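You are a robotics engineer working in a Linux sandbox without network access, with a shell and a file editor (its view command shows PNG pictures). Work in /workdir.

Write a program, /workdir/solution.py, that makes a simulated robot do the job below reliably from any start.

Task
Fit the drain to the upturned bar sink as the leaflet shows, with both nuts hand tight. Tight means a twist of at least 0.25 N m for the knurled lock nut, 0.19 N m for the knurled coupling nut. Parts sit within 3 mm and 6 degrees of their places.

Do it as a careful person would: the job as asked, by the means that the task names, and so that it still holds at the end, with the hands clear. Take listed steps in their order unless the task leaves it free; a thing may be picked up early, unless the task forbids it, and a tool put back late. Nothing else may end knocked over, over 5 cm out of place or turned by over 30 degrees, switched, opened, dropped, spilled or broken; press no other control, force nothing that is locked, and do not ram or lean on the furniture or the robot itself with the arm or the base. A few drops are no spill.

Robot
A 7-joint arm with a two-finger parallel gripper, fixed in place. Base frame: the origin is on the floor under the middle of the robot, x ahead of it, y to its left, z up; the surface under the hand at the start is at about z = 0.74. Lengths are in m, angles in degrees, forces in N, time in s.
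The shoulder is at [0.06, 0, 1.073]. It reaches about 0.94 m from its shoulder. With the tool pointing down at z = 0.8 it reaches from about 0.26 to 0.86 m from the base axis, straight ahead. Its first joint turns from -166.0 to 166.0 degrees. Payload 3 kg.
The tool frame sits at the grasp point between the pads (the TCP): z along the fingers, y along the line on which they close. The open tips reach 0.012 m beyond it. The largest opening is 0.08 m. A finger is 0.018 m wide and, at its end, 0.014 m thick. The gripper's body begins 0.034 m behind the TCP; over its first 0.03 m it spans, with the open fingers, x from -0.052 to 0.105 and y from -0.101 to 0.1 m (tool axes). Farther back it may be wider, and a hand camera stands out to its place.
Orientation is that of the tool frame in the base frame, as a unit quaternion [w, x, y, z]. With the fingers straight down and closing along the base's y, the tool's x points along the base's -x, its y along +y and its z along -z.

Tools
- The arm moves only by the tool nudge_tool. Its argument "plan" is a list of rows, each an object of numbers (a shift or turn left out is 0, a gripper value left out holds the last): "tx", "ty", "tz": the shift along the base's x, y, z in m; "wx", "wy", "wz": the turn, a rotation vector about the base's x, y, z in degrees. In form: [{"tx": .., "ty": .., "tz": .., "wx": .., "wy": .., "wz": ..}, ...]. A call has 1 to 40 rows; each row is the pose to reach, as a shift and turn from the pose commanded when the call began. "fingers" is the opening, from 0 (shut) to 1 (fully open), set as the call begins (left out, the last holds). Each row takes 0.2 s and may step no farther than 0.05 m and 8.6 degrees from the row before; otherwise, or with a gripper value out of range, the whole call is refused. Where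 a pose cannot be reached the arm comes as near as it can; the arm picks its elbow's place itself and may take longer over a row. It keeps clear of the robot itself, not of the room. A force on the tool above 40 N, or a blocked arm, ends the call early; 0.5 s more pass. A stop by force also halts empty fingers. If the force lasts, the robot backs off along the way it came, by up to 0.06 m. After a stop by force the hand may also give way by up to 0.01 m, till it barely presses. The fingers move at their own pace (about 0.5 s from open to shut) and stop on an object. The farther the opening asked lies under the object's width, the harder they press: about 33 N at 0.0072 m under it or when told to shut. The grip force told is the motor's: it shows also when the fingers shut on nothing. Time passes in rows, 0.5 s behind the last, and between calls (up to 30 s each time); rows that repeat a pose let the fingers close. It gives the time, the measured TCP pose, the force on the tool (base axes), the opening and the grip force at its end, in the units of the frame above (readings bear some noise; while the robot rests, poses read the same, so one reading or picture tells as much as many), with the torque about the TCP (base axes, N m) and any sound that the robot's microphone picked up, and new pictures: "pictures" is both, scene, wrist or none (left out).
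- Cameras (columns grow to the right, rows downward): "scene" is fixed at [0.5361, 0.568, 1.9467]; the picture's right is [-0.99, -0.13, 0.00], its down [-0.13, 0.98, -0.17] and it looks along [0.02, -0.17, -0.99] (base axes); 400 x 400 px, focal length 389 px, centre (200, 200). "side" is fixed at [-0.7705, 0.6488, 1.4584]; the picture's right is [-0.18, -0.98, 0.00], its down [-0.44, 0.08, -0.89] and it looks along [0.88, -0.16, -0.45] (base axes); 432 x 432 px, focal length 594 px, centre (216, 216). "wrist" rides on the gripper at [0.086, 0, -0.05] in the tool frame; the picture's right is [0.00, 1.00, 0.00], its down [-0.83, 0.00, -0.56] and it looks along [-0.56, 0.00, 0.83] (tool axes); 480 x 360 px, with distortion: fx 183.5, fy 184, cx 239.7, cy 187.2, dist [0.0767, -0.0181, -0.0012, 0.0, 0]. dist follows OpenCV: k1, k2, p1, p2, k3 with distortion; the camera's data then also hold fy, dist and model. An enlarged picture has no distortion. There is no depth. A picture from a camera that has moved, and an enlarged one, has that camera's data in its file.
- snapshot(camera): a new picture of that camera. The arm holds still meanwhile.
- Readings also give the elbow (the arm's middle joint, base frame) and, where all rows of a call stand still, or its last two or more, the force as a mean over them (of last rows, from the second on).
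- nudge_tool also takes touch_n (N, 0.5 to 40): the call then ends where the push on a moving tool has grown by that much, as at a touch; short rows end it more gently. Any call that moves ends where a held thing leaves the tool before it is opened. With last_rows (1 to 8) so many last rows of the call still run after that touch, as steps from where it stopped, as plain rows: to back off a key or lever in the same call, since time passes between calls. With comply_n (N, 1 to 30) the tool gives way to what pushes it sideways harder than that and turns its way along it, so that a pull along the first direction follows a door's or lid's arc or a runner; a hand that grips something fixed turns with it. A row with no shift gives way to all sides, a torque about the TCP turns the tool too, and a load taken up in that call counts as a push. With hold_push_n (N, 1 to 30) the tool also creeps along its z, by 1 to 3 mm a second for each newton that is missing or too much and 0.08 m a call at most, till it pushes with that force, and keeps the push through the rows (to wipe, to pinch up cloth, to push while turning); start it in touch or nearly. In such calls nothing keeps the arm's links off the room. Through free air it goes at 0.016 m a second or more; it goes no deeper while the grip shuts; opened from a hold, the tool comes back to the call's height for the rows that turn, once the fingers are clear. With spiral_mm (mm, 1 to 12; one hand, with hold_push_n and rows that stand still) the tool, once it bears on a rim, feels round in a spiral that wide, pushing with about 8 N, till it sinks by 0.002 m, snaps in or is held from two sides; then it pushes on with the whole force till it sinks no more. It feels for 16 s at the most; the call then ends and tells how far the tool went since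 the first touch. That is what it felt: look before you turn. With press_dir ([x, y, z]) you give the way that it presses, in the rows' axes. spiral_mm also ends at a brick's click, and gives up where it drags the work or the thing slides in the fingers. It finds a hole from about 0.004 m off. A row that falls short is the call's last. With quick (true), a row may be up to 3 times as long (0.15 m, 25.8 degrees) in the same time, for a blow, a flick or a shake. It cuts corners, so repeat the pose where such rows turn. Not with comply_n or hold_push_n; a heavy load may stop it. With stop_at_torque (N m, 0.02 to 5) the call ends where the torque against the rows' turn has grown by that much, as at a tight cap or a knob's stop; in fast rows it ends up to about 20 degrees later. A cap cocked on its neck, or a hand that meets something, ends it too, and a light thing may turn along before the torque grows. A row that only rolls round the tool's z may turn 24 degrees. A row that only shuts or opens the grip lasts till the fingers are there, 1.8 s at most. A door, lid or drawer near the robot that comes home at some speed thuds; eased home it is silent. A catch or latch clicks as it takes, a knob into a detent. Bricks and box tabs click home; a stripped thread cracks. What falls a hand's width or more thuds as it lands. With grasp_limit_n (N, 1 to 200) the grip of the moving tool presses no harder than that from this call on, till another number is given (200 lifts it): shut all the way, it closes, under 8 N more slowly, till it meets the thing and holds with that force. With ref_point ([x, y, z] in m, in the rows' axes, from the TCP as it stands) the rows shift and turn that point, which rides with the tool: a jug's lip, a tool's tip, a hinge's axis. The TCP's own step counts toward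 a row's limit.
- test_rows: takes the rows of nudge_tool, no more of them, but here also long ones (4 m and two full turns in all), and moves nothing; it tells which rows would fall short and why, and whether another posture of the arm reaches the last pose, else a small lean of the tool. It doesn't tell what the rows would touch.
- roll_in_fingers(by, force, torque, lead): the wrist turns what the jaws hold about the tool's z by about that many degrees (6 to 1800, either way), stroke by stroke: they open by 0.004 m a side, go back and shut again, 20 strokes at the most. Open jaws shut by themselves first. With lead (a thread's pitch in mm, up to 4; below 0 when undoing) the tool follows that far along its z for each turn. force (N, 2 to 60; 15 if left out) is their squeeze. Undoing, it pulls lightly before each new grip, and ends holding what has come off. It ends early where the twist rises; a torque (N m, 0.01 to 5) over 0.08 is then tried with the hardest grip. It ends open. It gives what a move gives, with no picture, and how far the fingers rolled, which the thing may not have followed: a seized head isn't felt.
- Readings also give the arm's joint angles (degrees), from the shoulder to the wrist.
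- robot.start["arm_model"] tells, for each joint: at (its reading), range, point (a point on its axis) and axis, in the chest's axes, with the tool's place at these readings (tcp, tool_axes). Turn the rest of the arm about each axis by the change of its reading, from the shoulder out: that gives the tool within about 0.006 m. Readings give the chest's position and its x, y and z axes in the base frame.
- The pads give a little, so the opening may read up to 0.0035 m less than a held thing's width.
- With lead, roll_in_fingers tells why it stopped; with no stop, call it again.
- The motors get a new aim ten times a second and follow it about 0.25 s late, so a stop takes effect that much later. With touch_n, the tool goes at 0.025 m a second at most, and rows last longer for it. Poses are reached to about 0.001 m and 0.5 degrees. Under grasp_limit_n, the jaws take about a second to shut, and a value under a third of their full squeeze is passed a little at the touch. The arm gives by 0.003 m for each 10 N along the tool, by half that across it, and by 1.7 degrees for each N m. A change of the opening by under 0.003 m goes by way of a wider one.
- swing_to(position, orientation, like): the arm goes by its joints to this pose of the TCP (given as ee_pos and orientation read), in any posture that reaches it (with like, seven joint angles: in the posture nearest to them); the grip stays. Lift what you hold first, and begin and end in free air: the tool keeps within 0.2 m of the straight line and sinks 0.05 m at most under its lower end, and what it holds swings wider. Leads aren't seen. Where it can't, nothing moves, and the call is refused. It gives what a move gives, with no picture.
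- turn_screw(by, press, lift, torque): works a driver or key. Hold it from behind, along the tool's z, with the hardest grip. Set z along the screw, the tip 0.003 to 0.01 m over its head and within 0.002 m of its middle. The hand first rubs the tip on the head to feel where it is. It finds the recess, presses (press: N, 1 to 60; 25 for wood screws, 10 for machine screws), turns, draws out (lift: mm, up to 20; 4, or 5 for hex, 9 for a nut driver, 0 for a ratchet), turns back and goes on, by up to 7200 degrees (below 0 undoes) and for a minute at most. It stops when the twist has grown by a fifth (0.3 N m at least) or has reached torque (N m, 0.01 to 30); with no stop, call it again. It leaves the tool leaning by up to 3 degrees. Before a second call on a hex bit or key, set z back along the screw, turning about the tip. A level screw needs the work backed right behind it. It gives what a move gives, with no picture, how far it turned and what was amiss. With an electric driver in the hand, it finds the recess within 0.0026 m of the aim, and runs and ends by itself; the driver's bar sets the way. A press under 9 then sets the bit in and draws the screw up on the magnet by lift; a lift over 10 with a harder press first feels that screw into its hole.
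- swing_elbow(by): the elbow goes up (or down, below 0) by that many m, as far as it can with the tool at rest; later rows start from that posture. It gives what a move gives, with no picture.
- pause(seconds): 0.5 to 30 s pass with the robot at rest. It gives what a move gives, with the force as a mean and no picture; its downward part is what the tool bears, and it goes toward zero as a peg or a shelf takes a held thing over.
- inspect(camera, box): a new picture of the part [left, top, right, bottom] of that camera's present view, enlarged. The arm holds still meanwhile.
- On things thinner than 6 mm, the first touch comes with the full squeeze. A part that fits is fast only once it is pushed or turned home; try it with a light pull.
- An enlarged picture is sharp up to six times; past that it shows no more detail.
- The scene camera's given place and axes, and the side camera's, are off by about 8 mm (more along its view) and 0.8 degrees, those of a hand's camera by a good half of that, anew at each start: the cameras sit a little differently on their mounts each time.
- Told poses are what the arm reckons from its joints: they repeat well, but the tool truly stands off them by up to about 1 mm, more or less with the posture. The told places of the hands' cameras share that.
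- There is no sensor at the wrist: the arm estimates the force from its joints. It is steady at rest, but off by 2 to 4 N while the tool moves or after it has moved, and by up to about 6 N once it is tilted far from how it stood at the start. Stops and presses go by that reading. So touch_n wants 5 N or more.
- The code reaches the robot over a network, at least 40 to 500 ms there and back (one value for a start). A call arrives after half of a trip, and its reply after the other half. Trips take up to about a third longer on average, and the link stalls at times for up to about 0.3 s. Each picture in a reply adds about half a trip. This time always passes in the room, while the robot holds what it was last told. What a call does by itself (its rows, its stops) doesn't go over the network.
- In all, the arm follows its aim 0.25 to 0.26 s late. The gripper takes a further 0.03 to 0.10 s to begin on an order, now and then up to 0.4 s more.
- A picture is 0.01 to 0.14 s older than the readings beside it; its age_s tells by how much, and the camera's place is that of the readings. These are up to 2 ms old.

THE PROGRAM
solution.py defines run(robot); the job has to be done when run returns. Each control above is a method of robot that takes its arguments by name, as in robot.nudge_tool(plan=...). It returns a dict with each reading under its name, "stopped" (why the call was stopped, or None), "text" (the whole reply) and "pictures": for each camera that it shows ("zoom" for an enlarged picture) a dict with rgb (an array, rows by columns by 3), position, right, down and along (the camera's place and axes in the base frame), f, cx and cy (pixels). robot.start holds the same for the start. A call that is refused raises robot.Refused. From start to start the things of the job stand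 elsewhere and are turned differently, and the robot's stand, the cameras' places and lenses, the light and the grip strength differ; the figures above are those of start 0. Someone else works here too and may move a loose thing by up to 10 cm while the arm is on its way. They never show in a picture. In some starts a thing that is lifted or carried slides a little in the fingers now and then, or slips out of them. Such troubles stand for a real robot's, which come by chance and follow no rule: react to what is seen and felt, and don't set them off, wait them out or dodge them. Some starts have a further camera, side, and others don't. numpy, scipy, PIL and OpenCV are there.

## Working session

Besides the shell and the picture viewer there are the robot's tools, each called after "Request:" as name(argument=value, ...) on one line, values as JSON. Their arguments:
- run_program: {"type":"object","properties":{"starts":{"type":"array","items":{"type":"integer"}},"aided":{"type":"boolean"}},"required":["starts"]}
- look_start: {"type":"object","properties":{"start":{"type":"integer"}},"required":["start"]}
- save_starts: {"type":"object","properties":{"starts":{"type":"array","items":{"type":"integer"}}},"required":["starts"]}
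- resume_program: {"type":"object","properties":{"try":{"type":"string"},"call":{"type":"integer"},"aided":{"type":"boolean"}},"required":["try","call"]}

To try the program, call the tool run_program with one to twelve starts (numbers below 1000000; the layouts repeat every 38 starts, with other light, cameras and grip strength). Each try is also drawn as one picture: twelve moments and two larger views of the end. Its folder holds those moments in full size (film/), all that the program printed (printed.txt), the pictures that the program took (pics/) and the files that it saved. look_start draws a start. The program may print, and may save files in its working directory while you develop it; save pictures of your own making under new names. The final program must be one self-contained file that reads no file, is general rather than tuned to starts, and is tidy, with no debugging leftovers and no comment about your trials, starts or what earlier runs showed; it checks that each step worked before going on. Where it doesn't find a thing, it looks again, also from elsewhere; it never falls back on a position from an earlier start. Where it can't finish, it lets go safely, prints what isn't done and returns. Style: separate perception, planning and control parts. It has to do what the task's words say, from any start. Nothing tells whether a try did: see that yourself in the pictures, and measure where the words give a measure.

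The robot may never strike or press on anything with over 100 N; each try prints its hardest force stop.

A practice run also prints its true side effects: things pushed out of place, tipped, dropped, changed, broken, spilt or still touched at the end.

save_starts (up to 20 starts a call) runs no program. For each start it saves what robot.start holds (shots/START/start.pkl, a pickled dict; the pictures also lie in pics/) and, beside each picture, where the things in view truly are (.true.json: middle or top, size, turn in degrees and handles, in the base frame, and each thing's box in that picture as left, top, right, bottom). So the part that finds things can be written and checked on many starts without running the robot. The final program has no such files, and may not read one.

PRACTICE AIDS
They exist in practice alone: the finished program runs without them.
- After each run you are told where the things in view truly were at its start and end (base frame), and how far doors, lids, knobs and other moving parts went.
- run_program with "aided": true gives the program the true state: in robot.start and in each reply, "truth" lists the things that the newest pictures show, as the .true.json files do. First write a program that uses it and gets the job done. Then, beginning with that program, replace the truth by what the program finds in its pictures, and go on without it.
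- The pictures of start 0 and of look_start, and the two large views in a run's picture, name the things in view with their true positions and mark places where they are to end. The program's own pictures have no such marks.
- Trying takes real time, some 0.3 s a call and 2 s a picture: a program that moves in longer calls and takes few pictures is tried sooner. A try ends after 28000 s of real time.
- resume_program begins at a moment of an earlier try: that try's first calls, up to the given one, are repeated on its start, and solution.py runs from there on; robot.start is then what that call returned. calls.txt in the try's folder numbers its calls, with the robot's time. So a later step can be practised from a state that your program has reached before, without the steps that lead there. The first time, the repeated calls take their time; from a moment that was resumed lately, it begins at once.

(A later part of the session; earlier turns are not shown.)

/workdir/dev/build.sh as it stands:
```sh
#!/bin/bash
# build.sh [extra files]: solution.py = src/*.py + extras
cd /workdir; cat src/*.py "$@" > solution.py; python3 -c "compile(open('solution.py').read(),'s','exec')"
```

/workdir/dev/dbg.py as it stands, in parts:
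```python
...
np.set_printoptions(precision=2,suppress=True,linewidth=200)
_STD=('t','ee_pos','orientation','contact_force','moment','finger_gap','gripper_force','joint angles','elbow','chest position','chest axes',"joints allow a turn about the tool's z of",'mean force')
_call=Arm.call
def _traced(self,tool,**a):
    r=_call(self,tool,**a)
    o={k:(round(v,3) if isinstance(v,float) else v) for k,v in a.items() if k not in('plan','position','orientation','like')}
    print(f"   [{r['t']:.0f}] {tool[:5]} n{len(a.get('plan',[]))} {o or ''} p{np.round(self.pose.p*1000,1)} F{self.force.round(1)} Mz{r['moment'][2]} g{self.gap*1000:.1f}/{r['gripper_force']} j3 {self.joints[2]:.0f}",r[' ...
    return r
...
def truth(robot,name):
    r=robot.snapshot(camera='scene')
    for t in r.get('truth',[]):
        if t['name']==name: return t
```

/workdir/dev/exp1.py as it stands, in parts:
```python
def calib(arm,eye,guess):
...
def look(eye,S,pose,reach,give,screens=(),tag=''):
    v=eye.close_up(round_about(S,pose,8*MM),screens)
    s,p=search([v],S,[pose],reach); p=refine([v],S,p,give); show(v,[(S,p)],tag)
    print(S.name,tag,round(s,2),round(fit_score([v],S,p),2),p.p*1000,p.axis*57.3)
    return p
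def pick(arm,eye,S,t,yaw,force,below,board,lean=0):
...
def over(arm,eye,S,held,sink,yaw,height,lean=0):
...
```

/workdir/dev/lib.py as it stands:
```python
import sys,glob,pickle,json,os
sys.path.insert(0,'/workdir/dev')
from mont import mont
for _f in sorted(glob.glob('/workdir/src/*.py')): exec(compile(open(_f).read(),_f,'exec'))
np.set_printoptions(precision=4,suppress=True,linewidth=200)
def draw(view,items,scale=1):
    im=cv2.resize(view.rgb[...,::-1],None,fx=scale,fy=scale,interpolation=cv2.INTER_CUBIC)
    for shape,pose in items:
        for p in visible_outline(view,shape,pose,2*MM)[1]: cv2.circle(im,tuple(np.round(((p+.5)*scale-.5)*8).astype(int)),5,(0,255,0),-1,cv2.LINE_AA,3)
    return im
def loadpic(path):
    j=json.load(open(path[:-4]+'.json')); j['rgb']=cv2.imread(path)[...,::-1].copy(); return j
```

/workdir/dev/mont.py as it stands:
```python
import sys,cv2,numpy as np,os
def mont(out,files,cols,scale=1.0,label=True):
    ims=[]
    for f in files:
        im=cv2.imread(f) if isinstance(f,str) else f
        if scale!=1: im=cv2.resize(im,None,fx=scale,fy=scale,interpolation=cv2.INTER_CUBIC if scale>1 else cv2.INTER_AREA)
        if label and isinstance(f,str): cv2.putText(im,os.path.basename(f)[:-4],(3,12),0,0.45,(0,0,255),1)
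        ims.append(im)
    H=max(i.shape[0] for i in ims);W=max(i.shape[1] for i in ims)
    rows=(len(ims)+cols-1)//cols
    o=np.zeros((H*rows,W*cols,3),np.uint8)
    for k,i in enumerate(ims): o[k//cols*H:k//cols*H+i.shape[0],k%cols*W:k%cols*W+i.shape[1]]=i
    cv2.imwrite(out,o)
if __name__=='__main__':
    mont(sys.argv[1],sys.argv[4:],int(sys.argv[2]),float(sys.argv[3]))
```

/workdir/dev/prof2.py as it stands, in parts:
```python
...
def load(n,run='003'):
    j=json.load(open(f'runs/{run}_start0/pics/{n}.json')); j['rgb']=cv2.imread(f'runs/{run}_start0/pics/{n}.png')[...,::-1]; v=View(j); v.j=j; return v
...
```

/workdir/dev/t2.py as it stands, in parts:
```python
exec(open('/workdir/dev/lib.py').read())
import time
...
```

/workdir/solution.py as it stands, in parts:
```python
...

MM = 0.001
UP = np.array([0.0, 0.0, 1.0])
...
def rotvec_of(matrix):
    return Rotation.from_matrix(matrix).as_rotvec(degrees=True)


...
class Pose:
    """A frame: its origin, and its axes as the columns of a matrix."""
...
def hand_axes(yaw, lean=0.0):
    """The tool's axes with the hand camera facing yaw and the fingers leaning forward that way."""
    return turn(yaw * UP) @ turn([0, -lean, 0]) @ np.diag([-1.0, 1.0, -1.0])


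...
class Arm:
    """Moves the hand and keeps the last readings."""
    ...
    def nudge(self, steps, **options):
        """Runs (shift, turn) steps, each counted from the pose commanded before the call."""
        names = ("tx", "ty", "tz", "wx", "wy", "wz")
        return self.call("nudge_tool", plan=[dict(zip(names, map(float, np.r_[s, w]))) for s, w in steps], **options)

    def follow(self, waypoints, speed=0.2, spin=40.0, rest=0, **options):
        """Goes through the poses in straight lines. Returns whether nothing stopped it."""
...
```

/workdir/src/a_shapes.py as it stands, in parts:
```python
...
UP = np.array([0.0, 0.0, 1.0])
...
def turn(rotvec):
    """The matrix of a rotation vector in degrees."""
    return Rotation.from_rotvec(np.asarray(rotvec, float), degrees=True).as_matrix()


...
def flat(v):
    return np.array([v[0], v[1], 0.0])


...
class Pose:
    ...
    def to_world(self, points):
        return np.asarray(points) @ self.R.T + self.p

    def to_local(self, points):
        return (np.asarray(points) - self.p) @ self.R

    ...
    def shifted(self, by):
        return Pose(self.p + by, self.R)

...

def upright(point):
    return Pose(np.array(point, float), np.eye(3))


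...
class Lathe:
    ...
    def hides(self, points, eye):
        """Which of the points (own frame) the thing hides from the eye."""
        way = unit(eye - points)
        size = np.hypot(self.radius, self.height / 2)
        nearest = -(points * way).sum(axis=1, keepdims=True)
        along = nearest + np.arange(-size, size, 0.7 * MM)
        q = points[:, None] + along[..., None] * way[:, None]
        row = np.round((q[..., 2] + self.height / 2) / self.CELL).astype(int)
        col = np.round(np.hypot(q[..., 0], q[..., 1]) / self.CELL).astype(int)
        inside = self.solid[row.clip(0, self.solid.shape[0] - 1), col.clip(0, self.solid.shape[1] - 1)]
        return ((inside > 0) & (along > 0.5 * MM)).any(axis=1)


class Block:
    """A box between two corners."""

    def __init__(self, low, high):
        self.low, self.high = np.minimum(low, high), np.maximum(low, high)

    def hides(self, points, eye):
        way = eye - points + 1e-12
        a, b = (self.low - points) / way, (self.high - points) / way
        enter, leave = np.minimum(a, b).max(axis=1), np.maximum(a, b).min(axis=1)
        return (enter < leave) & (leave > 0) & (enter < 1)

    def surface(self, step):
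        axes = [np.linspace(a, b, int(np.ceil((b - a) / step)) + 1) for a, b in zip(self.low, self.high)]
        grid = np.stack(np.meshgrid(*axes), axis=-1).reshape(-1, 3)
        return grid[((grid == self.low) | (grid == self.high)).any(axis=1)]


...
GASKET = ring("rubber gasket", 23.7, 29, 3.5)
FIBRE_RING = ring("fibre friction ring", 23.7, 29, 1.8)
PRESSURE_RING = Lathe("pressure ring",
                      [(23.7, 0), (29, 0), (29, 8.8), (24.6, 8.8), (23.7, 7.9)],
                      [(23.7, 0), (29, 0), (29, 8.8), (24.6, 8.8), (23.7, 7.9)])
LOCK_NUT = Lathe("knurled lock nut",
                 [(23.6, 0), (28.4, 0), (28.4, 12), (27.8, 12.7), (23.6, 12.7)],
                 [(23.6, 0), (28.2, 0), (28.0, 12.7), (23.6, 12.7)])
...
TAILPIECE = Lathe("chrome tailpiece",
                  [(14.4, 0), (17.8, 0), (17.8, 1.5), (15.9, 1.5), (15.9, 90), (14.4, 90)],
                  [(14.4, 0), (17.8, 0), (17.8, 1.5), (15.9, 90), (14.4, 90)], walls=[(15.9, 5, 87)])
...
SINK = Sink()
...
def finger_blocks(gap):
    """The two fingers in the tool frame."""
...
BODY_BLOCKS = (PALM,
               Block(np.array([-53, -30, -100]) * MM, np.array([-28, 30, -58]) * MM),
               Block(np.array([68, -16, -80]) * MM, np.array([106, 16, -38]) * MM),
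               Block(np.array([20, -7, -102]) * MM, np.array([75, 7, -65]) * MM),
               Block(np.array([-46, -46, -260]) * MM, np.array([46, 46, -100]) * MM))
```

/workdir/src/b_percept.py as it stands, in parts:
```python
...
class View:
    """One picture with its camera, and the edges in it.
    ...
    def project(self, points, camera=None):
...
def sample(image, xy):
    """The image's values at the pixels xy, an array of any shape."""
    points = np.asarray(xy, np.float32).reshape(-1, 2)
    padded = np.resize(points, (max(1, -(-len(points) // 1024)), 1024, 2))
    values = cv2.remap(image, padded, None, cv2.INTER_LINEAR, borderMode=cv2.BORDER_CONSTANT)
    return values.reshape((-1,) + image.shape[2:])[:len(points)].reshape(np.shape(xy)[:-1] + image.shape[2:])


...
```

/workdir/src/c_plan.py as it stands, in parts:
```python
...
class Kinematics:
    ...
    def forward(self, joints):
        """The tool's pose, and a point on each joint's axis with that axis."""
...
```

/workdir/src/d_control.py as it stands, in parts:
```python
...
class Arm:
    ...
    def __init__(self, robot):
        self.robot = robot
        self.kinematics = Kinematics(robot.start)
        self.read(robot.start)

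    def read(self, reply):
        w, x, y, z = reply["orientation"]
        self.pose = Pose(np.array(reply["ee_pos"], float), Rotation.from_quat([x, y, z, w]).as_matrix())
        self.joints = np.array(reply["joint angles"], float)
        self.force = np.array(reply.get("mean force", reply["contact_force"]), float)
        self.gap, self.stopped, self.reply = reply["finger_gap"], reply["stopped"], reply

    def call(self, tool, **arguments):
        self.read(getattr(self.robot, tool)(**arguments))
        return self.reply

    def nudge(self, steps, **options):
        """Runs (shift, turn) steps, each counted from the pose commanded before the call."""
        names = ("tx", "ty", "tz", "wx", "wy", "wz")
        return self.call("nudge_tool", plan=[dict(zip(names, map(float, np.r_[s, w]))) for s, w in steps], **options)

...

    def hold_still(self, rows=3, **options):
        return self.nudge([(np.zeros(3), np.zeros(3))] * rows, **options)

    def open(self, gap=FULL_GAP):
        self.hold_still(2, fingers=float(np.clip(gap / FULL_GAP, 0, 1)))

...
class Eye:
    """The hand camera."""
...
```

View /workdir/dev/a.png

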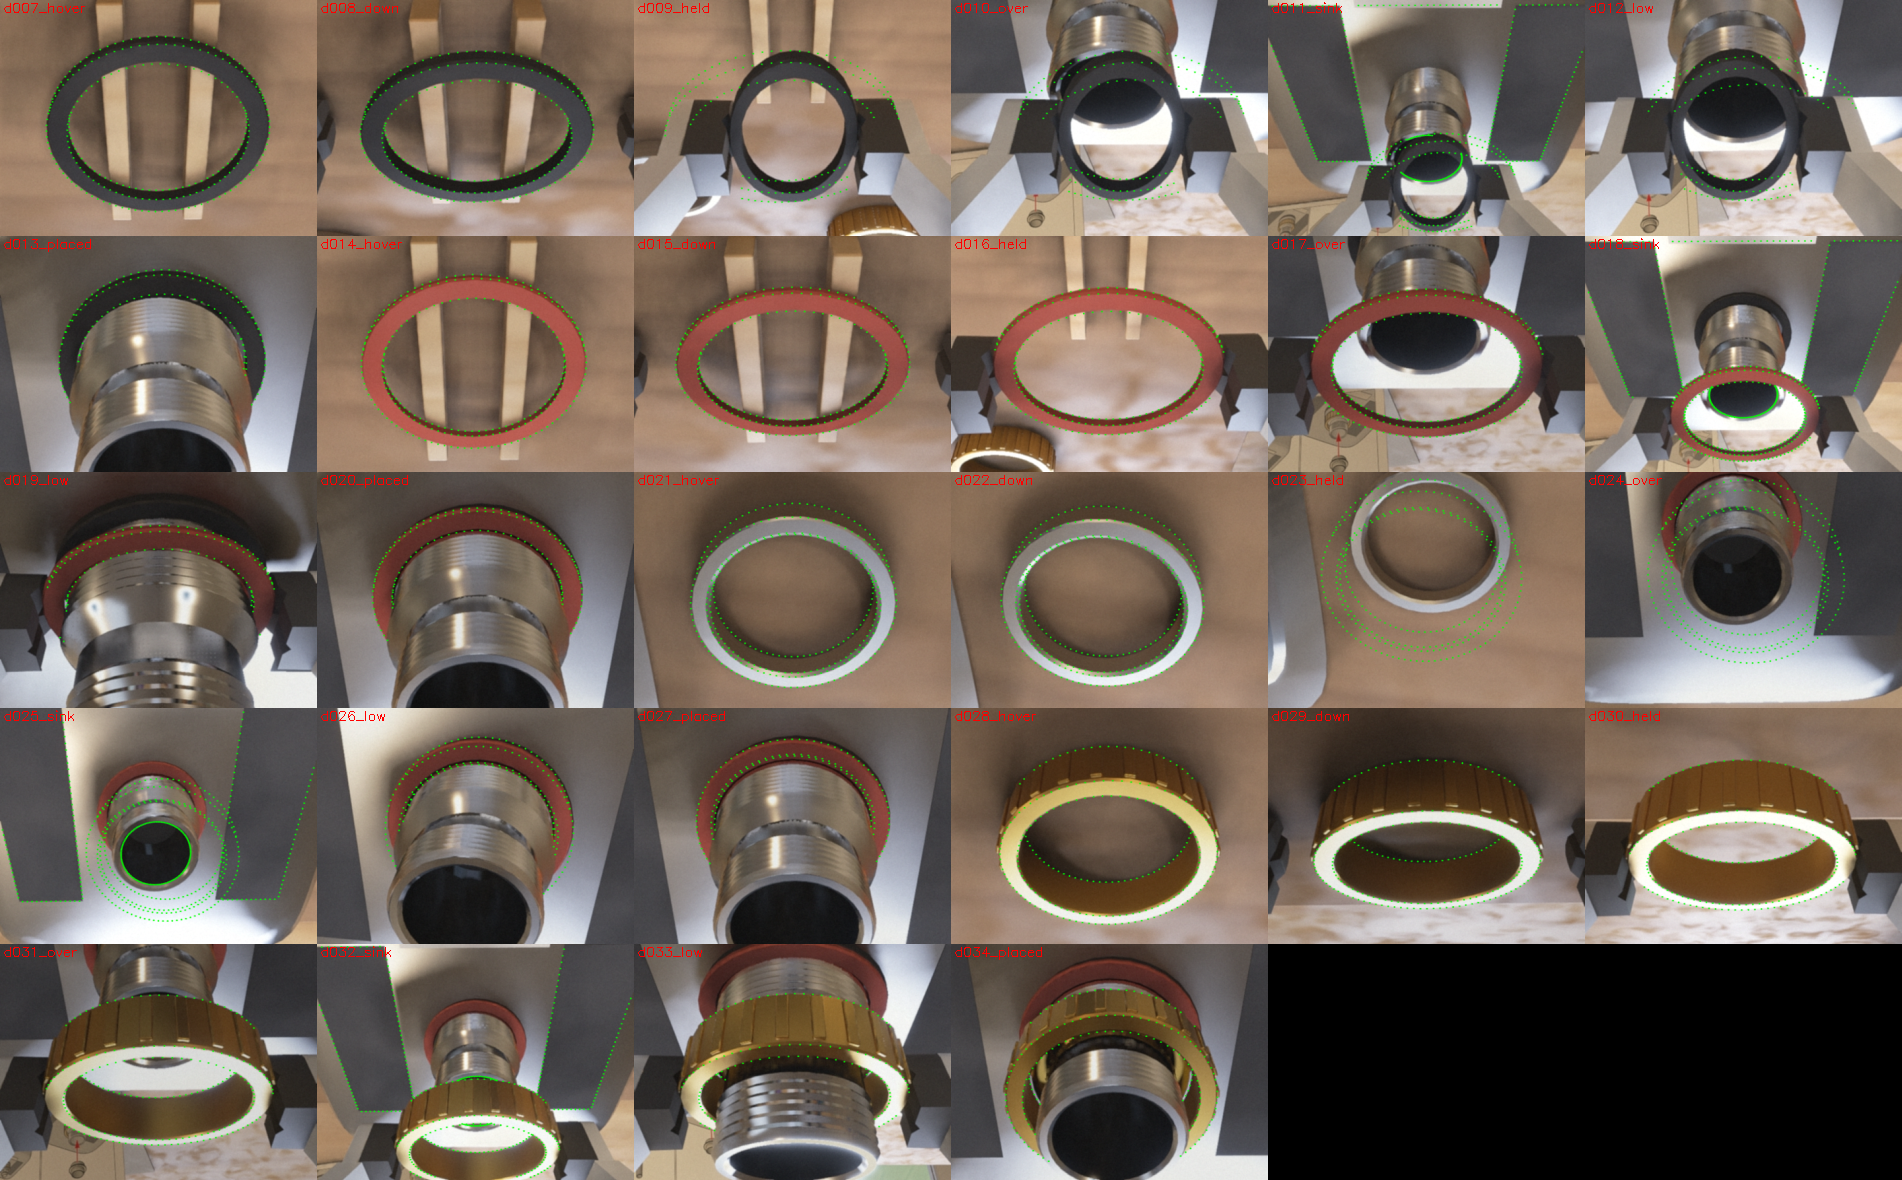

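```bash
cd /workdir; cat > dev/exp2.py <<'E'
def run(robot):
    arm=Arm(robot)
    arm.follow([Pose(np.array([0.463,0.491,0.99]),hand_axes(45))],rest=3)
    p0=arm.pose; cmd=np.zeros(3)
    def step(d,n=1,rest=2,tag='',**k):
        nonlocal cmd
        d=np.array(d)*MM; arm.nudge([(d*min(1,(i+1)/n),np.zeros(3)) for i in range(n+rest)],**k); cmd=cmd+d
        print(tag,'cmd',cmd*1000,'err',(arm.pose.p-p0.p-cmd)*1000,rotvec_of(arm.pose.R@p0.R.T),arm.force)
    for i in range(2): step([0,0,0],tag='zero')
    for i in range(12): step([0.1,0,0],tag='x')
    for i in range(6): step([0,0.4,0],tag='y')
    for i in range(6): step([0,0,-3],tag='z')
    for i in range(6): step([0,0,10*(-1)**i],4,tag='zz')
    for i in range(4): step([0,0,10*(-1)**i],4,0,tag='zz0')
    for i in range(4): step([0,0,10*(-1)**i],4,8,tag='zz8')
    for i in range(4): step([0,0,-3],3,2,tag='touch',touch_n=8)
E
dev/build.sh dev/exp2.py; sed -i 's/^MM = 0.001/MM = 0.001; np.set_printoptions(precision=2,suppress=True)/' solution.py
```

```text
(no output)
```

Request:
run_program(starts=[0], aided=true)

```text
start 0: the program ran to its end; ended at 68 s after 45 calls; force stops 0; side effects: none; picture: runs/009_start0/film.png
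truly, at the start (base frame, m): rubber gasket middle [0.237, 0.619, 0.759], turned -45.0 degrees; fibre friction ring middle [0.173, 0.711, 0.758], turned -45.0 degrees; pressure ring middle [0.354, 0.645, 0.753], turned -140.0 degrees; flanged washer middle [0.612, 0.3, 0.758], turned -147.0 degrees; chrome tailpiece middle [0.523, 0.303, 0.794], turned -41.0 degrees; knurled lock nut middle [0.317, 0.772, 0.755], turned -99.0 degrees; knurled coupling nut middle [0.768, 0.354, 0.757], turned -105.0 degrees; bar sink middle [0.463, 0.491, 0.828], turned -45.0 degrees
truly, at the end (base frame, m): rubber gasket middle [0.237, 0.619, 0.759], turned -45.0 degrees; fibre friction ring middle [0.173, 0.711, 0.758], turned -45.0 degrees; pressure ring middle [0.354, 0.645, 0.753], turned -140.0 degrees; flanged washer middle [0.612, 0.3, 0.758], turned -147.0 degrees; chrome tailpiece middle [0.523, 0.303, 0.794], turned -41.0 degrees; knurled lock nut middle [0.317, 0.772, 0.755], turned -99.0 degrees; knurled coupling nut middle [0.768, 0.354, 0.757], turned -105.0 degrees; bar sink middle [0.463, 0.491, 0.828], turned -45.0 degrees; drain job board middle [0.456, 0.484, 0.749], turned -45.0 degrees
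. ] err [-0.1 -0.3  0.1] [-0.15  0.06 -0.  ] [-0.36 -0.27  0.07]
y cmd [1.2 0.8 0. ] err [-0.2  0.2  0.1] [-0.15  0.06 -0.  ] [-0.13 -0.65 -0.04]
y cmd [1.2 1.2 0. ] err [-0.1 -0.2  0.1] [-0.15  0.06 -0.  ] [ 0.02 -0.68  0.16]
y cmd [1.2 1.6 0. ] err [-0.5  0.5 -0.1] [-0.15  0.06 -0.  ] [ 0.15 -1.12  0.39]
y cmd [1.2 2.  0. ] err [-0.5  0.1  0. ] [-0.15  0.06 -0.  ] [ 0.13 -1.23  0.38]
y cmd [1.2 2.4 0. ] err [-0.5 -0.3  0. ] [-0.15  0.06 -0.  ] [ 0.2  -1.13  0.3 ]
z cmd [ 1.2  2.4 -3. ] err [-0.4 -0.1 -0.4] [-0.15  0.06 -0.  ] [ 0.62 -0.11  0.74]
z cmd [ 1.2  2.4 -6. ] err [-0.3 -0.4 -0.4] [-0.15  0.06 -0.  ] [ 0.92 -0.25  1.27]
z cmd [ 1.2  2.4 -9. ] err [-0.4 -0.3 -0. ] [-0.15  0.06 -0.  ] [1.   0.53 1.51]
z cmd [  1.2   2.4 -12. ] err [-0.3 -0.2 -0.4] [-0.15  0.06 -0.  ] [0.87 1.04 1.23]
z cmd [  1.2   2.4 -15. ] err [-0.3  0.  -0.2] [-0.15  0.06 -0.  ] [0.65 0.35 1.56]
z cmd [  1.2   2.4 -18. ] err [-0.3 -0.1 -0. ] [-0.15  0.06 -0.  ] [0.49 0.32 0.72]
zz cmd [ 1.2  2.4 -8. ] err [-0.4  0.  -0.1] [-0.15  0.06 -0.  ] [ 0.02  0.24 -1.28]
zz cmd [  1.2   2.4 -18. ] err [-0.5 -0.1 -0.1] [-0.15  0.06 -0.  ] [-0.03  1.32  1.66]
zz cmd [ 1.2  2.4 -8. ] err [-0.6  0.1 -0.4] [-0.15  0.06 -0.  ] [ 0.31  0.85 -1.1 ]
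zz cmd [  1.2   2.4 -18. ] err [-0.6  0.1 -0.2] [-0.15  0.06 -0.  ] [0.1  0.57 0.54]
zz cmd [ 1.2  2.4 -8. ] err [-0.7  0.1 -0.7] [-0.15  0.06 -0.  ] [-0.47 -0.1  -1.71]
zz cmd [  1.2   2.4 -18. ] err [-0.7  0.1 -0.3] [-0.15  0.06 -0.  ] [0.22 1.19 0.16]
zz0 cmd [ 1.2  2.4 -8. ] err [-0.1  0.1 -0.7] [0. 0. 0.] [-0.6  0.4 -1. ]
zz0 cmd [  1.2   2.4 -18. ] err [ 0.1  0.  -0.8] [-0.15  0.06 -0.  ] [0.  0.3 1.1]
zz0 cmd [ 1.2  2.4 -8. ] err [-0.   0.  -0.5] [0. 0. 0.] [-1.1  0.3 -1. ]
zz0 cmd [  1.2   2.4 -18. ] err [ 0.1  0.1 -0.5] [-0.15  0.06 -0.  ] [-1.   0.   1.1]
zz8 cmd [ 1.2  2.4 -8. ] err [-0.2 -0.1 -0.2] [-0.15  0.06 -0.  ] [-0.41 -0.61 -0.35]
zz8 cmd [  1.2   2.4 -18. ] err [-0.4  0.5 -0.6] [-0.15  0.06 -0.  ] [0.02 0.53 1.28]
zz8 cmd [ 1.2  2.4 -8. ] err [-0.4  0.4 -0.4] [-0.15  0.06 -0.  ] [ 1.03  0.44 -0.24]
zz8 cmd [  1.2   2.4 -18. ] err [-0.5  0.6 -0.3] [-0.15  0.06 -0.  ] [0.93 0.19 1.09]
touch cmd [  1.2   2.4 -21. ] err [-0.3  0.7 -0.1] [-0.15  0.06 -0.  ] [0.25 0.66 1.34]
touch cmd [  1.2   2.4 -24. ] err [-0.2  0.5 -0.6] [-0.15  0.06 -0.  ] [0.24 0.48 1.58]
touch cmd [  1.2   2.4 -27. ] err [-0.4  0.6 -0. ] [-0.15  0.06 -0.  ] [-0.1   0.17  1.22]
touch cmd [  1.2   2.4 -30. ] err [-0.3  0.3  0.2] [-0.15  0.06 -0.  ] [0.71 0.02 1.78]
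```

```bash
cd /workdir; cat runs/009_start0/printed.txt
```

```text
zero cmd [0. 0. 0.] err [-0.1 -0.1  0. ] [-0.15  0.06 -0.  ] [1.14 0.34 0.1 ]
zero cmd [0. 0. 0.] err [-0.1 -0.1  0. ] [-0.15  0.06 -0.  ] [1.13 0.33 0.15]
x cmd [0.1 0.  0. ] err [-0.1 -0.1  0. ] [-0.15  0.06 -0.  ] [1.02 0.43 0.07]
x cmd [0.2 0.  0. ] err [-0.2 -0.1  0. ] [-0.15  0.06 -0.  ] [1.06 0.38 0.06]
x cmd [0.3 0.  0. ] err [-0.4 -0.1  0. ] [-0.15  0.06 -0.  ] [1.01 0.41 0.18]
x cmd [0.4 0.  0. ] err [-0.4 -0.1  0. ] [-0.15  0.06 -0.  ] [1.05 0.34 0.18]
x cmd [0.5 0.  0. ] err [-0.5 -0.1  0. ] [-0.15  0.06 -0.  ] [1.12 0.39 0.24]
x cmd [0.6 0.  0. ] err [-0.7 -0.1  0. ] [-0.15  0.06 -0.  ] [0.96 0.29 0.16]
x cmd [0.7 0.  0. ] err [-0.7 -0.1  0. ] [-0.15  0.06 -0.  ] [0.96 0.15 0.05]
x cmd [0.8 0.  0. ] err [-0.8 -0.1  0. ] [-0.15  0.06 -0.  ] [0.72 0.16 0.28]
x cmd [0.9 0.  0. ] err [0.2 0.1 0.1] [-0.15  0.06 -0.  ] [-0.08  0.03  0.24]
x cmd [1. 0. 0.] err [0.1 0.1 0.1] [-0.15  0.06 -0.  ] [ 0.07 -0.01  0.22]
x cmd [1.1 0.  0. ] err [-0.   0.1  0.1] [-0.15  0.06 -0.  ] [-0.05 -0.08  0.25]
x cmd [1.2 0.  0. ] err [-0.1  0.1  0.1] [-0.15  0.06 -0.  ] [-0.1  -0.16  0.22]
y cmd [1.2 0.4 0. ] err [-0.1 -0.3  0.1] [-0.15  0.06 -0.  ] [-0.36 -0.27  0.07]
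y cmd [1.2 0.8 0. ] err [-0.2  0.2  0.1] [-0.15  0.06 -0.  ] [-0.13 -0.65 -0.04]
y cmd [1.2 1.2 0. ] err [-0.1 -0.2  0.1] [-0.15  0.06 -0.  ] [ 0.02 -0.68  0.16]
y cmd [1.2 1.6 0. ] err [-0.5  0.5 -0.1] [-0.15  0.06 -0.  ] [ 0.15 -1.12  0.39]
y cmd [1.2 2.  0. ] err [-0.5  0.1  0. ] [-0.15  0.06 -0.  ] [ 0.13 -1.23  0.38]
y cmd [1.2 2.4 0. ] err [-0.5 -0.3  0. ] [-0.15  0.06 -0.  ] [ 0.2  -1.13  0.3 ]
z cmd [ 1.2  2.4 -3. ] err [-0.4 -0.1 -0.4] [-0.15  0.06 -0.  ] [ 0.62 -0.11  0.74]
z cmd [ 1.2  2.4 -6. ] err [-0.3 -0.4 -0.4] [-0.15  0.06 -0.  ] [ 0.92 -0.25  1.27]
z cmd [ 1.2  2.4 -9. ] err [-0.4 -0.3 -0. ] [-0.15  0.06 -0.  ] [1.   0.53 1.51]
z cmd [  1.2   2.4 -12. ] err [-0.3 -0.2 -0.4] [-0.15  0.06 -0.  ] [0.87 1.04 1.23]
z cmd [  1.2   2.4 -15. ] err [-0.3  0.  -0.2] [-0.15  0.06 -0.  ] [0.65 0.35 1.56]
z cmd [  1.2   2.4 -18. ] err [-0.3 -0.1 -0. ] [-0.15  0.06 -0.  ] [0.49 0.32 0.72]
zz cmd [ 1.2  2.4 -8. ] err [-0.4  0.  -0.1] [-0.15  0.06 -0.  ] [ 0.02  0.24 -1.28]
zz cmd [  1.2   2.4 -18. ] err [-0.5 -0.1 -0.1] [-0.15  0.06 -0.  ] [-0.03  1.32  1.66]
zz cmd [ 1.2  2.4 -8. ] err [-0.6  0.1 -0.4] [-0.15  0.06 -0.  ] [ 0.31  0.85 -1.1 ]
zz cmd [  1.2   2.4 -18. ] err [-0.6  0.1 -0.2] [-0.15  0.06 -0.  ] [0.1  0.57 0.54]
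zz cmd [ 1.2  2.4 -8. ] err [-0.7  0.1 -0.7] [-0.15  0.06 -0.  ] [-0.47 -0.1  -1.71]
zz cmd [  1.2   2.4 -18. ] err [-0.7  0.1 -0.3] [-0.15  0.06 -0.  ] [0.22 1.19 0.16]
zz0 cmd [ 1.2  2.4 -8. ] err [-0.1  0.1 -0.7] [0. 0. 0.] [-0.6  0.4 -1. ]
zz0 cmd [  1.2   2.4 -18. ] err [ 0.1  0.  -0.8] [-0.15  0.06 -0.  ] [0.  0.3 1.1]
zz0 cmd [ 1.2  2.4 -8. ] err [-0.   0.  -0.5] [0. 0. 0.] [-1.1  0.3 -1. ]
zz0 cmd [  1.2   2.4 -18. ] err [ 0.1  0.1 -0.5] [-0.15  0.06 -0.  ] [-1.   0.   1.1]
zz8 cmd [ 1.2  2.4 -8. ] err [-0.2 -0.1 -0.2] [-0.15  0.06 -0.  ] [-0.41 -0.61 -0.35]
zz8 cmd [  1.2   2.4 -18. ] err [-0.4  0.5 -0.6] [-0.15  0.06 -0.  ] [0.02 0.53 1.28]
zz8 cmd [ 1.2  2.4 -8. ] err [-0.4  0.4 -0.4] [-0.15  0.06 -0.  ] [ 1.03  0.44 -0.24]
zz8 cmd [  1.2   2.4 -18. ] err [-0.5  0.6 -0.3] [-0.15  0.06 -0.  ] [0.93 0.19 1.09]
touch cmd [  1.2   2.4 -21. ] err [-0.3  0.7 -0.1] [-0.15  0.06 -0.  ] [0.25 0.66 1.34]
touch cmd [  1.2   2.4 -24. ] err [-0.2  0.5 -0.6] [-0.15  0.06 -0.  ] [0.24 0.48 1.58]
touch cmd [  1.2   2.4 -27. ] err [-0.4  0.6 -0. ] [-0.15  0.06 -0.  ] [-0.1   0.17  1.22]
touch cmd [  1.2   2.4 -30. ] err [-0.3  0.3  0.2] [-0.15  0.06 -0.  ] [0.71 0.02 1.78]
```

```bash
cd /workdir; cat >> dev/lib.py <<'E'
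def truth_of(s):
    t={}
    for f in glob.glob(f'/workdir/shots/{s}/pics/*.true.json'):
        for x in json.load(open(f))['things']: t[x['name']]=x
    if 'bar sink' not in t: t['bar sink']=dict(centre=list(np.array(t['rubber gasket']['centre'][:2])+[0.2263,-0.1273])+[0.828],yaw=-45)
    return t
def sink_of(s): return Pose(np.array([*truth_of(s)['bar sink']['centre'][:2],0.907]),turn(-45*UP))
def start_of(s): return pickle.load(open(f'/workdir/shots/{s}/start.pkl','rb'))
E
cat > dev/t3.py <<'E'
exec(open('/workdir/dev/lib.py').read())
ims=[]
for s in range(38):
    v=View(start_of(s)['pictures']['scene']); S=sink_of(s)
    X,Y=np.meshgrid(np.arange(-550,600,3.6),np.arange(480,-280,-3.6))
    P=S.to_world(np.dstack([X*MM,Y*MM,0*X-0.167]))
    im=sample(v.rgb,v.project(P))[...,::-1].copy()
    for y in (200,250): cv2.line(im,(0,int((480-y)/3.6)),(im.shape[1],int((480-y)/3.6)),(0,255,0),1)
    cv2.putText(im,str(s),(3,18),0,0.6,(0,0,255),2); ims.append(im)
mont('dev/a.png',ims,6)
E
python3 dev/t3.py
```

```text
(no output)
```

View /workdir/dev/a.png

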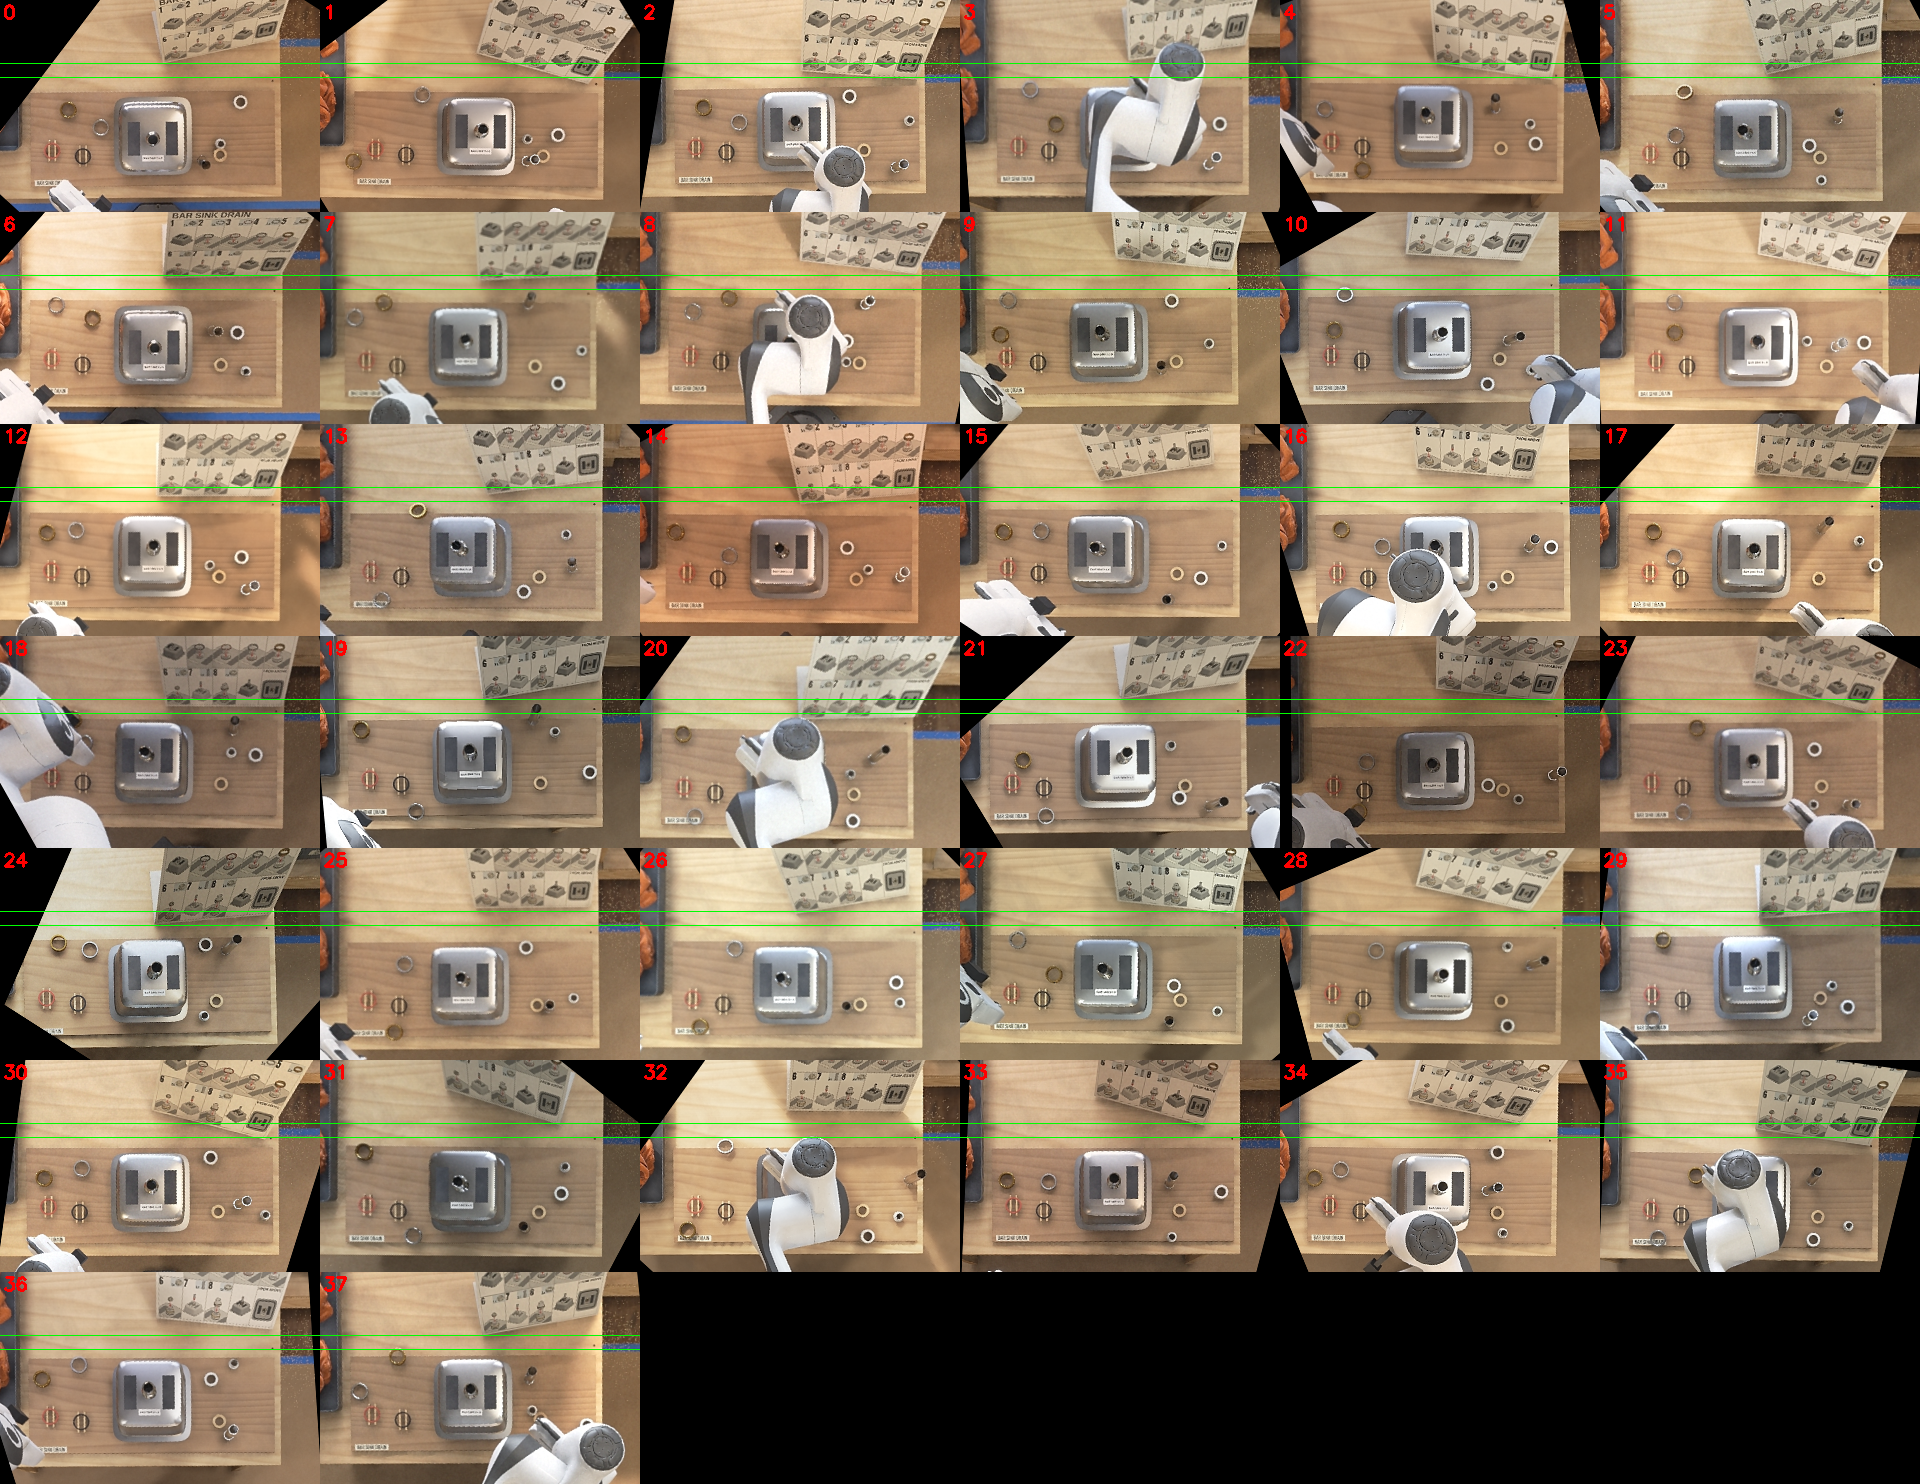

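```bash
cd /workdir; python3 - <<'E'
s=open('src/c_plan.py').read()
s+='''class Scene:
    """What stands where: the sink, the loose parts, and the fixtures on the board."""
    BOARD = np.array([[-440, -180], [440, 160]]) * MM

    def __init__(self, sink):
        self.sink = sink
        self.board_z = sink.p[2] - SINK.HEIGHT
        self.loose = {}
        self.fitted = {}
        self.fixtures = []

    def things(self, but=None):
        everything = list(self.loose.items()) + list(self.fitted.items()) + self.fixtures
        return [(shape, pose) for shape, pose in everything if shape is not but]

    def screens(self, but=None):
        return [(SINK, self.sink)] + [(s, p) for s, p in self.things(but) if s is TAILPIECE or s in self.fitted]

    def on_board(self, points, margin=0.0):
        q = self.sink.to_local(points)[..., :2]
        return ((q > self.BOARD[0] + margin) & (q < self.BOARD[1] - margin)).all(axis=-1)

    def ground(self, points):
        """The height of the surface under the points."""
        q = np.abs(self.sink.to_local(points)[..., :2]).max(axis=-1)
        z = np.where(self.on_board(points, -2 * MM), self.board_z, self.board_z - SINK.BOARD_THICKNESS)
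        z = np.where(q < 141 * MM, self.board_z + 2 * MM, z)
        return np.where(q < 100 * MM, self.sink.p[2] - SINK.SPUD_HEIGHT, z)

    def room(self, points, but=None):
        """The least distance of the points from all that stands up from the ground."""
        q = self.sink.to_local(points)
        over_top = q[:, 2] + SINK.SPUD_HEIGHT
        half = 0.104 - 0.11 * np.minimum(over_top, 0)
        corner = np.abs(q[:, :2]) - (half[:, None] - 0.025)
        beside = np.linalg.norm(corner.clip(0), axis=1) + np.minimum(corner.max(axis=1), 0) - 0.025
        height = points[:, 2] - self.board_z
        behind = 0.19 + 0.45 * height - q[:, 1]
        gaps = [np.where(q[:, 2] < -SINK.SPUD_HEIGHT, beside, np.inf).min() if but is not SINK else np.inf,
                outside(np.hypot(q[:, 0], q[:, 1]) - 0.019, q[:, 2]).min(),
                outside(np.hypot(q[:, 0], q[:, 1]) - 0.023, q[:, 2] + 0.024).min(),
                outside(behind, -0.03 - q[:, 0], height - 0.3).min(),
                outside(q[:, 0] + 0.5, height - 0.07).min()]
        for shape, pose in self.things(but):
            gaps.append(shape.distance(pose.to_local(points)).min())
        return float(min(gaps))

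    def headroom(self, points):
        return float((points[:, 2] - self.ground(points)).min())


BODY_POINTS = np.vstack([block.surface(7 * MM) for block in BODY_BLOCKS[:-1]] + [BODY_BLOCKS[-1].surface(15 * MM)])


def finger_points(gap):
    return np.vstack([block.surface(4 * MM) for block in finger_blocks(gap)])


'''
open('src/c_plan.py','w').write(s)
s=open('src/a_shapes.py').read()
s=s.replace('''def upright(point):''','''def outside(*beyond):
    """The distance from a solid, given how far beyond each of its faces the points lie."""
    beyond = np.array(beyond)
    return np.linalg.norm(beyond.clip(0), axis=0) + np.minimum(beyond.max(axis=0), 0)


def upright(point):''')
s=s.replace('''class Block:''','''    def distance(self, points):
        radius = self.walls[0][0] if self.walls else self.radius
        return outside(np.hypot(points[:, 0], points[:, 1]) - radius, np.abs(points[:, 2]) - self.height / 2)


class Block:''').replace("any(axis=1)\n\n\n    def distance","any(axis=1)\n\n    def distance")
open('src/a_shapes.py','w').write(s)
s=open('src/d_control.py').read()
a=s.index('    def nudge('); b=s.index('    def hold_still')
s=s[:a]+'''    def nudge(self, poses, **options):
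        """Runs one row to each pose. Returns whether the last was reached."""
        names = ("tx", "ty", "tz", "wx", "wy", "wz")
        rows = [np.r_[pose.p - self.aim.p, rotvec_of(pose.R @ self.aim.R.T)] for pose in poses]
        reply = self.call("nudge_tool", plan=[dict(zip(names, map(float, row))) for row in rows], **options)
        reached = not self.stopped and "out of reach" not in reply["text"]
        self.aim = poses[-1] if reached else self.pose
        return reached

    def follow(self, waypoints, speed=0.2, spin=40.0, rest=0, **options):
        """Goes through the poses in straight lines. Returns whether nothing stopped it."""
        path, last = [], self.aim
        for goal in waypoints:
            shift, rotvec = goal.p - last.p, rotvec_of(goal.R @ last.R.T)
            count = int(np.ceil(max(np.linalg.norm(shift) / speed, np.linalg.norm(rotvec) / spin, 1e-6) / self.ROW_TIME))
            path += [Pose(last.p + shift * k / count, turn(rotvec * k / count) @ last.R) for k in range(1, count + 1)]
            last = goal
        while path:
            rows = []
            while path and len(rows) < self.MOST_ROWS and np.linalg.norm(rotvec_of(path[0].R @ self.aim.R.T)) < 150:
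                rows.append(path.pop(0))
            if not self.nudge(rows + rows[-1:] * (0 if path else rest), **options):
                return False
        return True

    def shift(self, by, speed=0.05, rest=0, **options):
        return self.follow([self.aim.shifted(by)], speed, rest=rest, **options)

    def resync(self, share=1.0):
        """In free air: takes the measured pose for the commanded one."""
        self.aim = Pose(self.aim.p + share * (self.pose.p - self.aim.p),
                        turn(share * rotvec_of(self.pose.R @ self.aim.R.T)) @ self.aim.R)

    def settle(self, pose, within=0.3 * MM):
        """Goes exactly to a pose close by. The arm ignores tiny steps, so each try comes in from above."""
        for _ in range(3):
            self.follow([pose.shifted(2 * MM * UP), pose], 0.05, rest=1)
            miss = np.linalg.norm(flat(self.pose.p - pose.p))
            self.resync(0.6)
            if miss < within:
                break

'''+s[b:]
s=s.replace("return self.nudge([(np.zeros(3), np.zeros(3))] * rows, **options)","return self.nudge([self.aim] * rows, **options)")
s=s.replace("        self.read(robot.start)\n","        self.read(robot.start)\n        self.aim = self.pose\n")
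s=s.replace("    def open(self","""    def sweep(self, goal, joints):
        \"\"\"The poses on the way to the goal when all joints turn evenly to the given angles.\"\"\"
        count = int(np.abs(joints - self.joints).max() / 5) + 1
        return [self.kinematics.forward(self.joints + (joints - self.joints) * k / count)[0] for k in range(1, count)] + [goal]

    def open(self""")
open('src/d_control.py','w').write(s)
s=open('dev/dbg.py').read()
s=s.replace("'mean force')","'mean force','stops so far')").replace("r['stopped'] or '',","")
open('dev/dbg.py','w').write(s)
s=open('dev/exp1.py').read()
open('dev/exp1.py','w').write(s[:s.index('def run(')])
E
cat > dev/exp3.py <<'E'
def run(robot):
    arm=Arm(robot); eye=Eye(robot,arm); T={t['name']:t for t in robot.start['truth']}
    sink=calib(arm,eye,Pose(np.array([*T['bar sink']['centre'][:2],0.907]),turn(-45*UP)))
    board=sink.p[2]-SINK.HEIGHT; floor=sink.p[2]-0.048
    def grip(force):
        if force==0: arm.hold_still(5,fingers=55/80,grasp_limit_n=5.0)
        else: arm.hold_still(7, fingers=0.0, grasp_limit_n=float(force))
    arm.grip=grip
    for S,force,yaw,lean in ((GASKET,0,45,0),(FIBRE_RING,8,45,0),(PRESSURE_RING,25,-45,0),(LOCK_NUT,25,45,10)):
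        held=pick(arm,eye,S,T[S.name],yaw,force,0.004 if S is not LOCK_NUT else 0.007,board,lean=lean)
        held=over(arm,eye,S,held,sink,45,0.012)
        z=max(sink.p[2]-0.031,floor+S.height/2+held.p[2]+0.001)
        if S is GASKET: z=sink.p[2]-0.021+held.p[2]
        arm.shift((z-arm.pose.p[2])*UP,0.02,rest=2,touch_n=6)
        look(eye,S,arm.pose@held,[4*MM]*3,(3,3,3,6,6,0),[(SINK,sink)],tag='low')
        arm.open(0.07); arm.follow([Pose(sink.p+0.03*UP,hand_axes(45))],0.06,rest=3)
        pose=look(eye,S,upright([*sink.p[:2],floor+S.height/2+0.007*(S is LOCK_NUT)]),[2*MM,2*MM,6*MM],(3,3,3,6,6,0),[(SINK,sink)],tag='placed')
        floor+=S.height
        print(truth(robot,S.name))
    arm.follow([Pose(np.array([*sink.p[:2],pose.p[2]+0.004]),hand_axes(45))],0.06,rest=1)
    for k in range(3):
        arm.call('roll_in_fingers',by=720,force=15,torque=0.4,lead=2.2); arm.resync()
        print(arm.reply['text'])
        pose=look(eye,S,pose,[2*MM,2*MM,6*MM],(3,3,3,6,6,0),[(SINK,sink)],tag='rolled')
        print(truth(robot,S.name))
E
dev/build.sh dev/dbg.py dev/exp1.py dev/exp3.py
```

```text
(no output)
```

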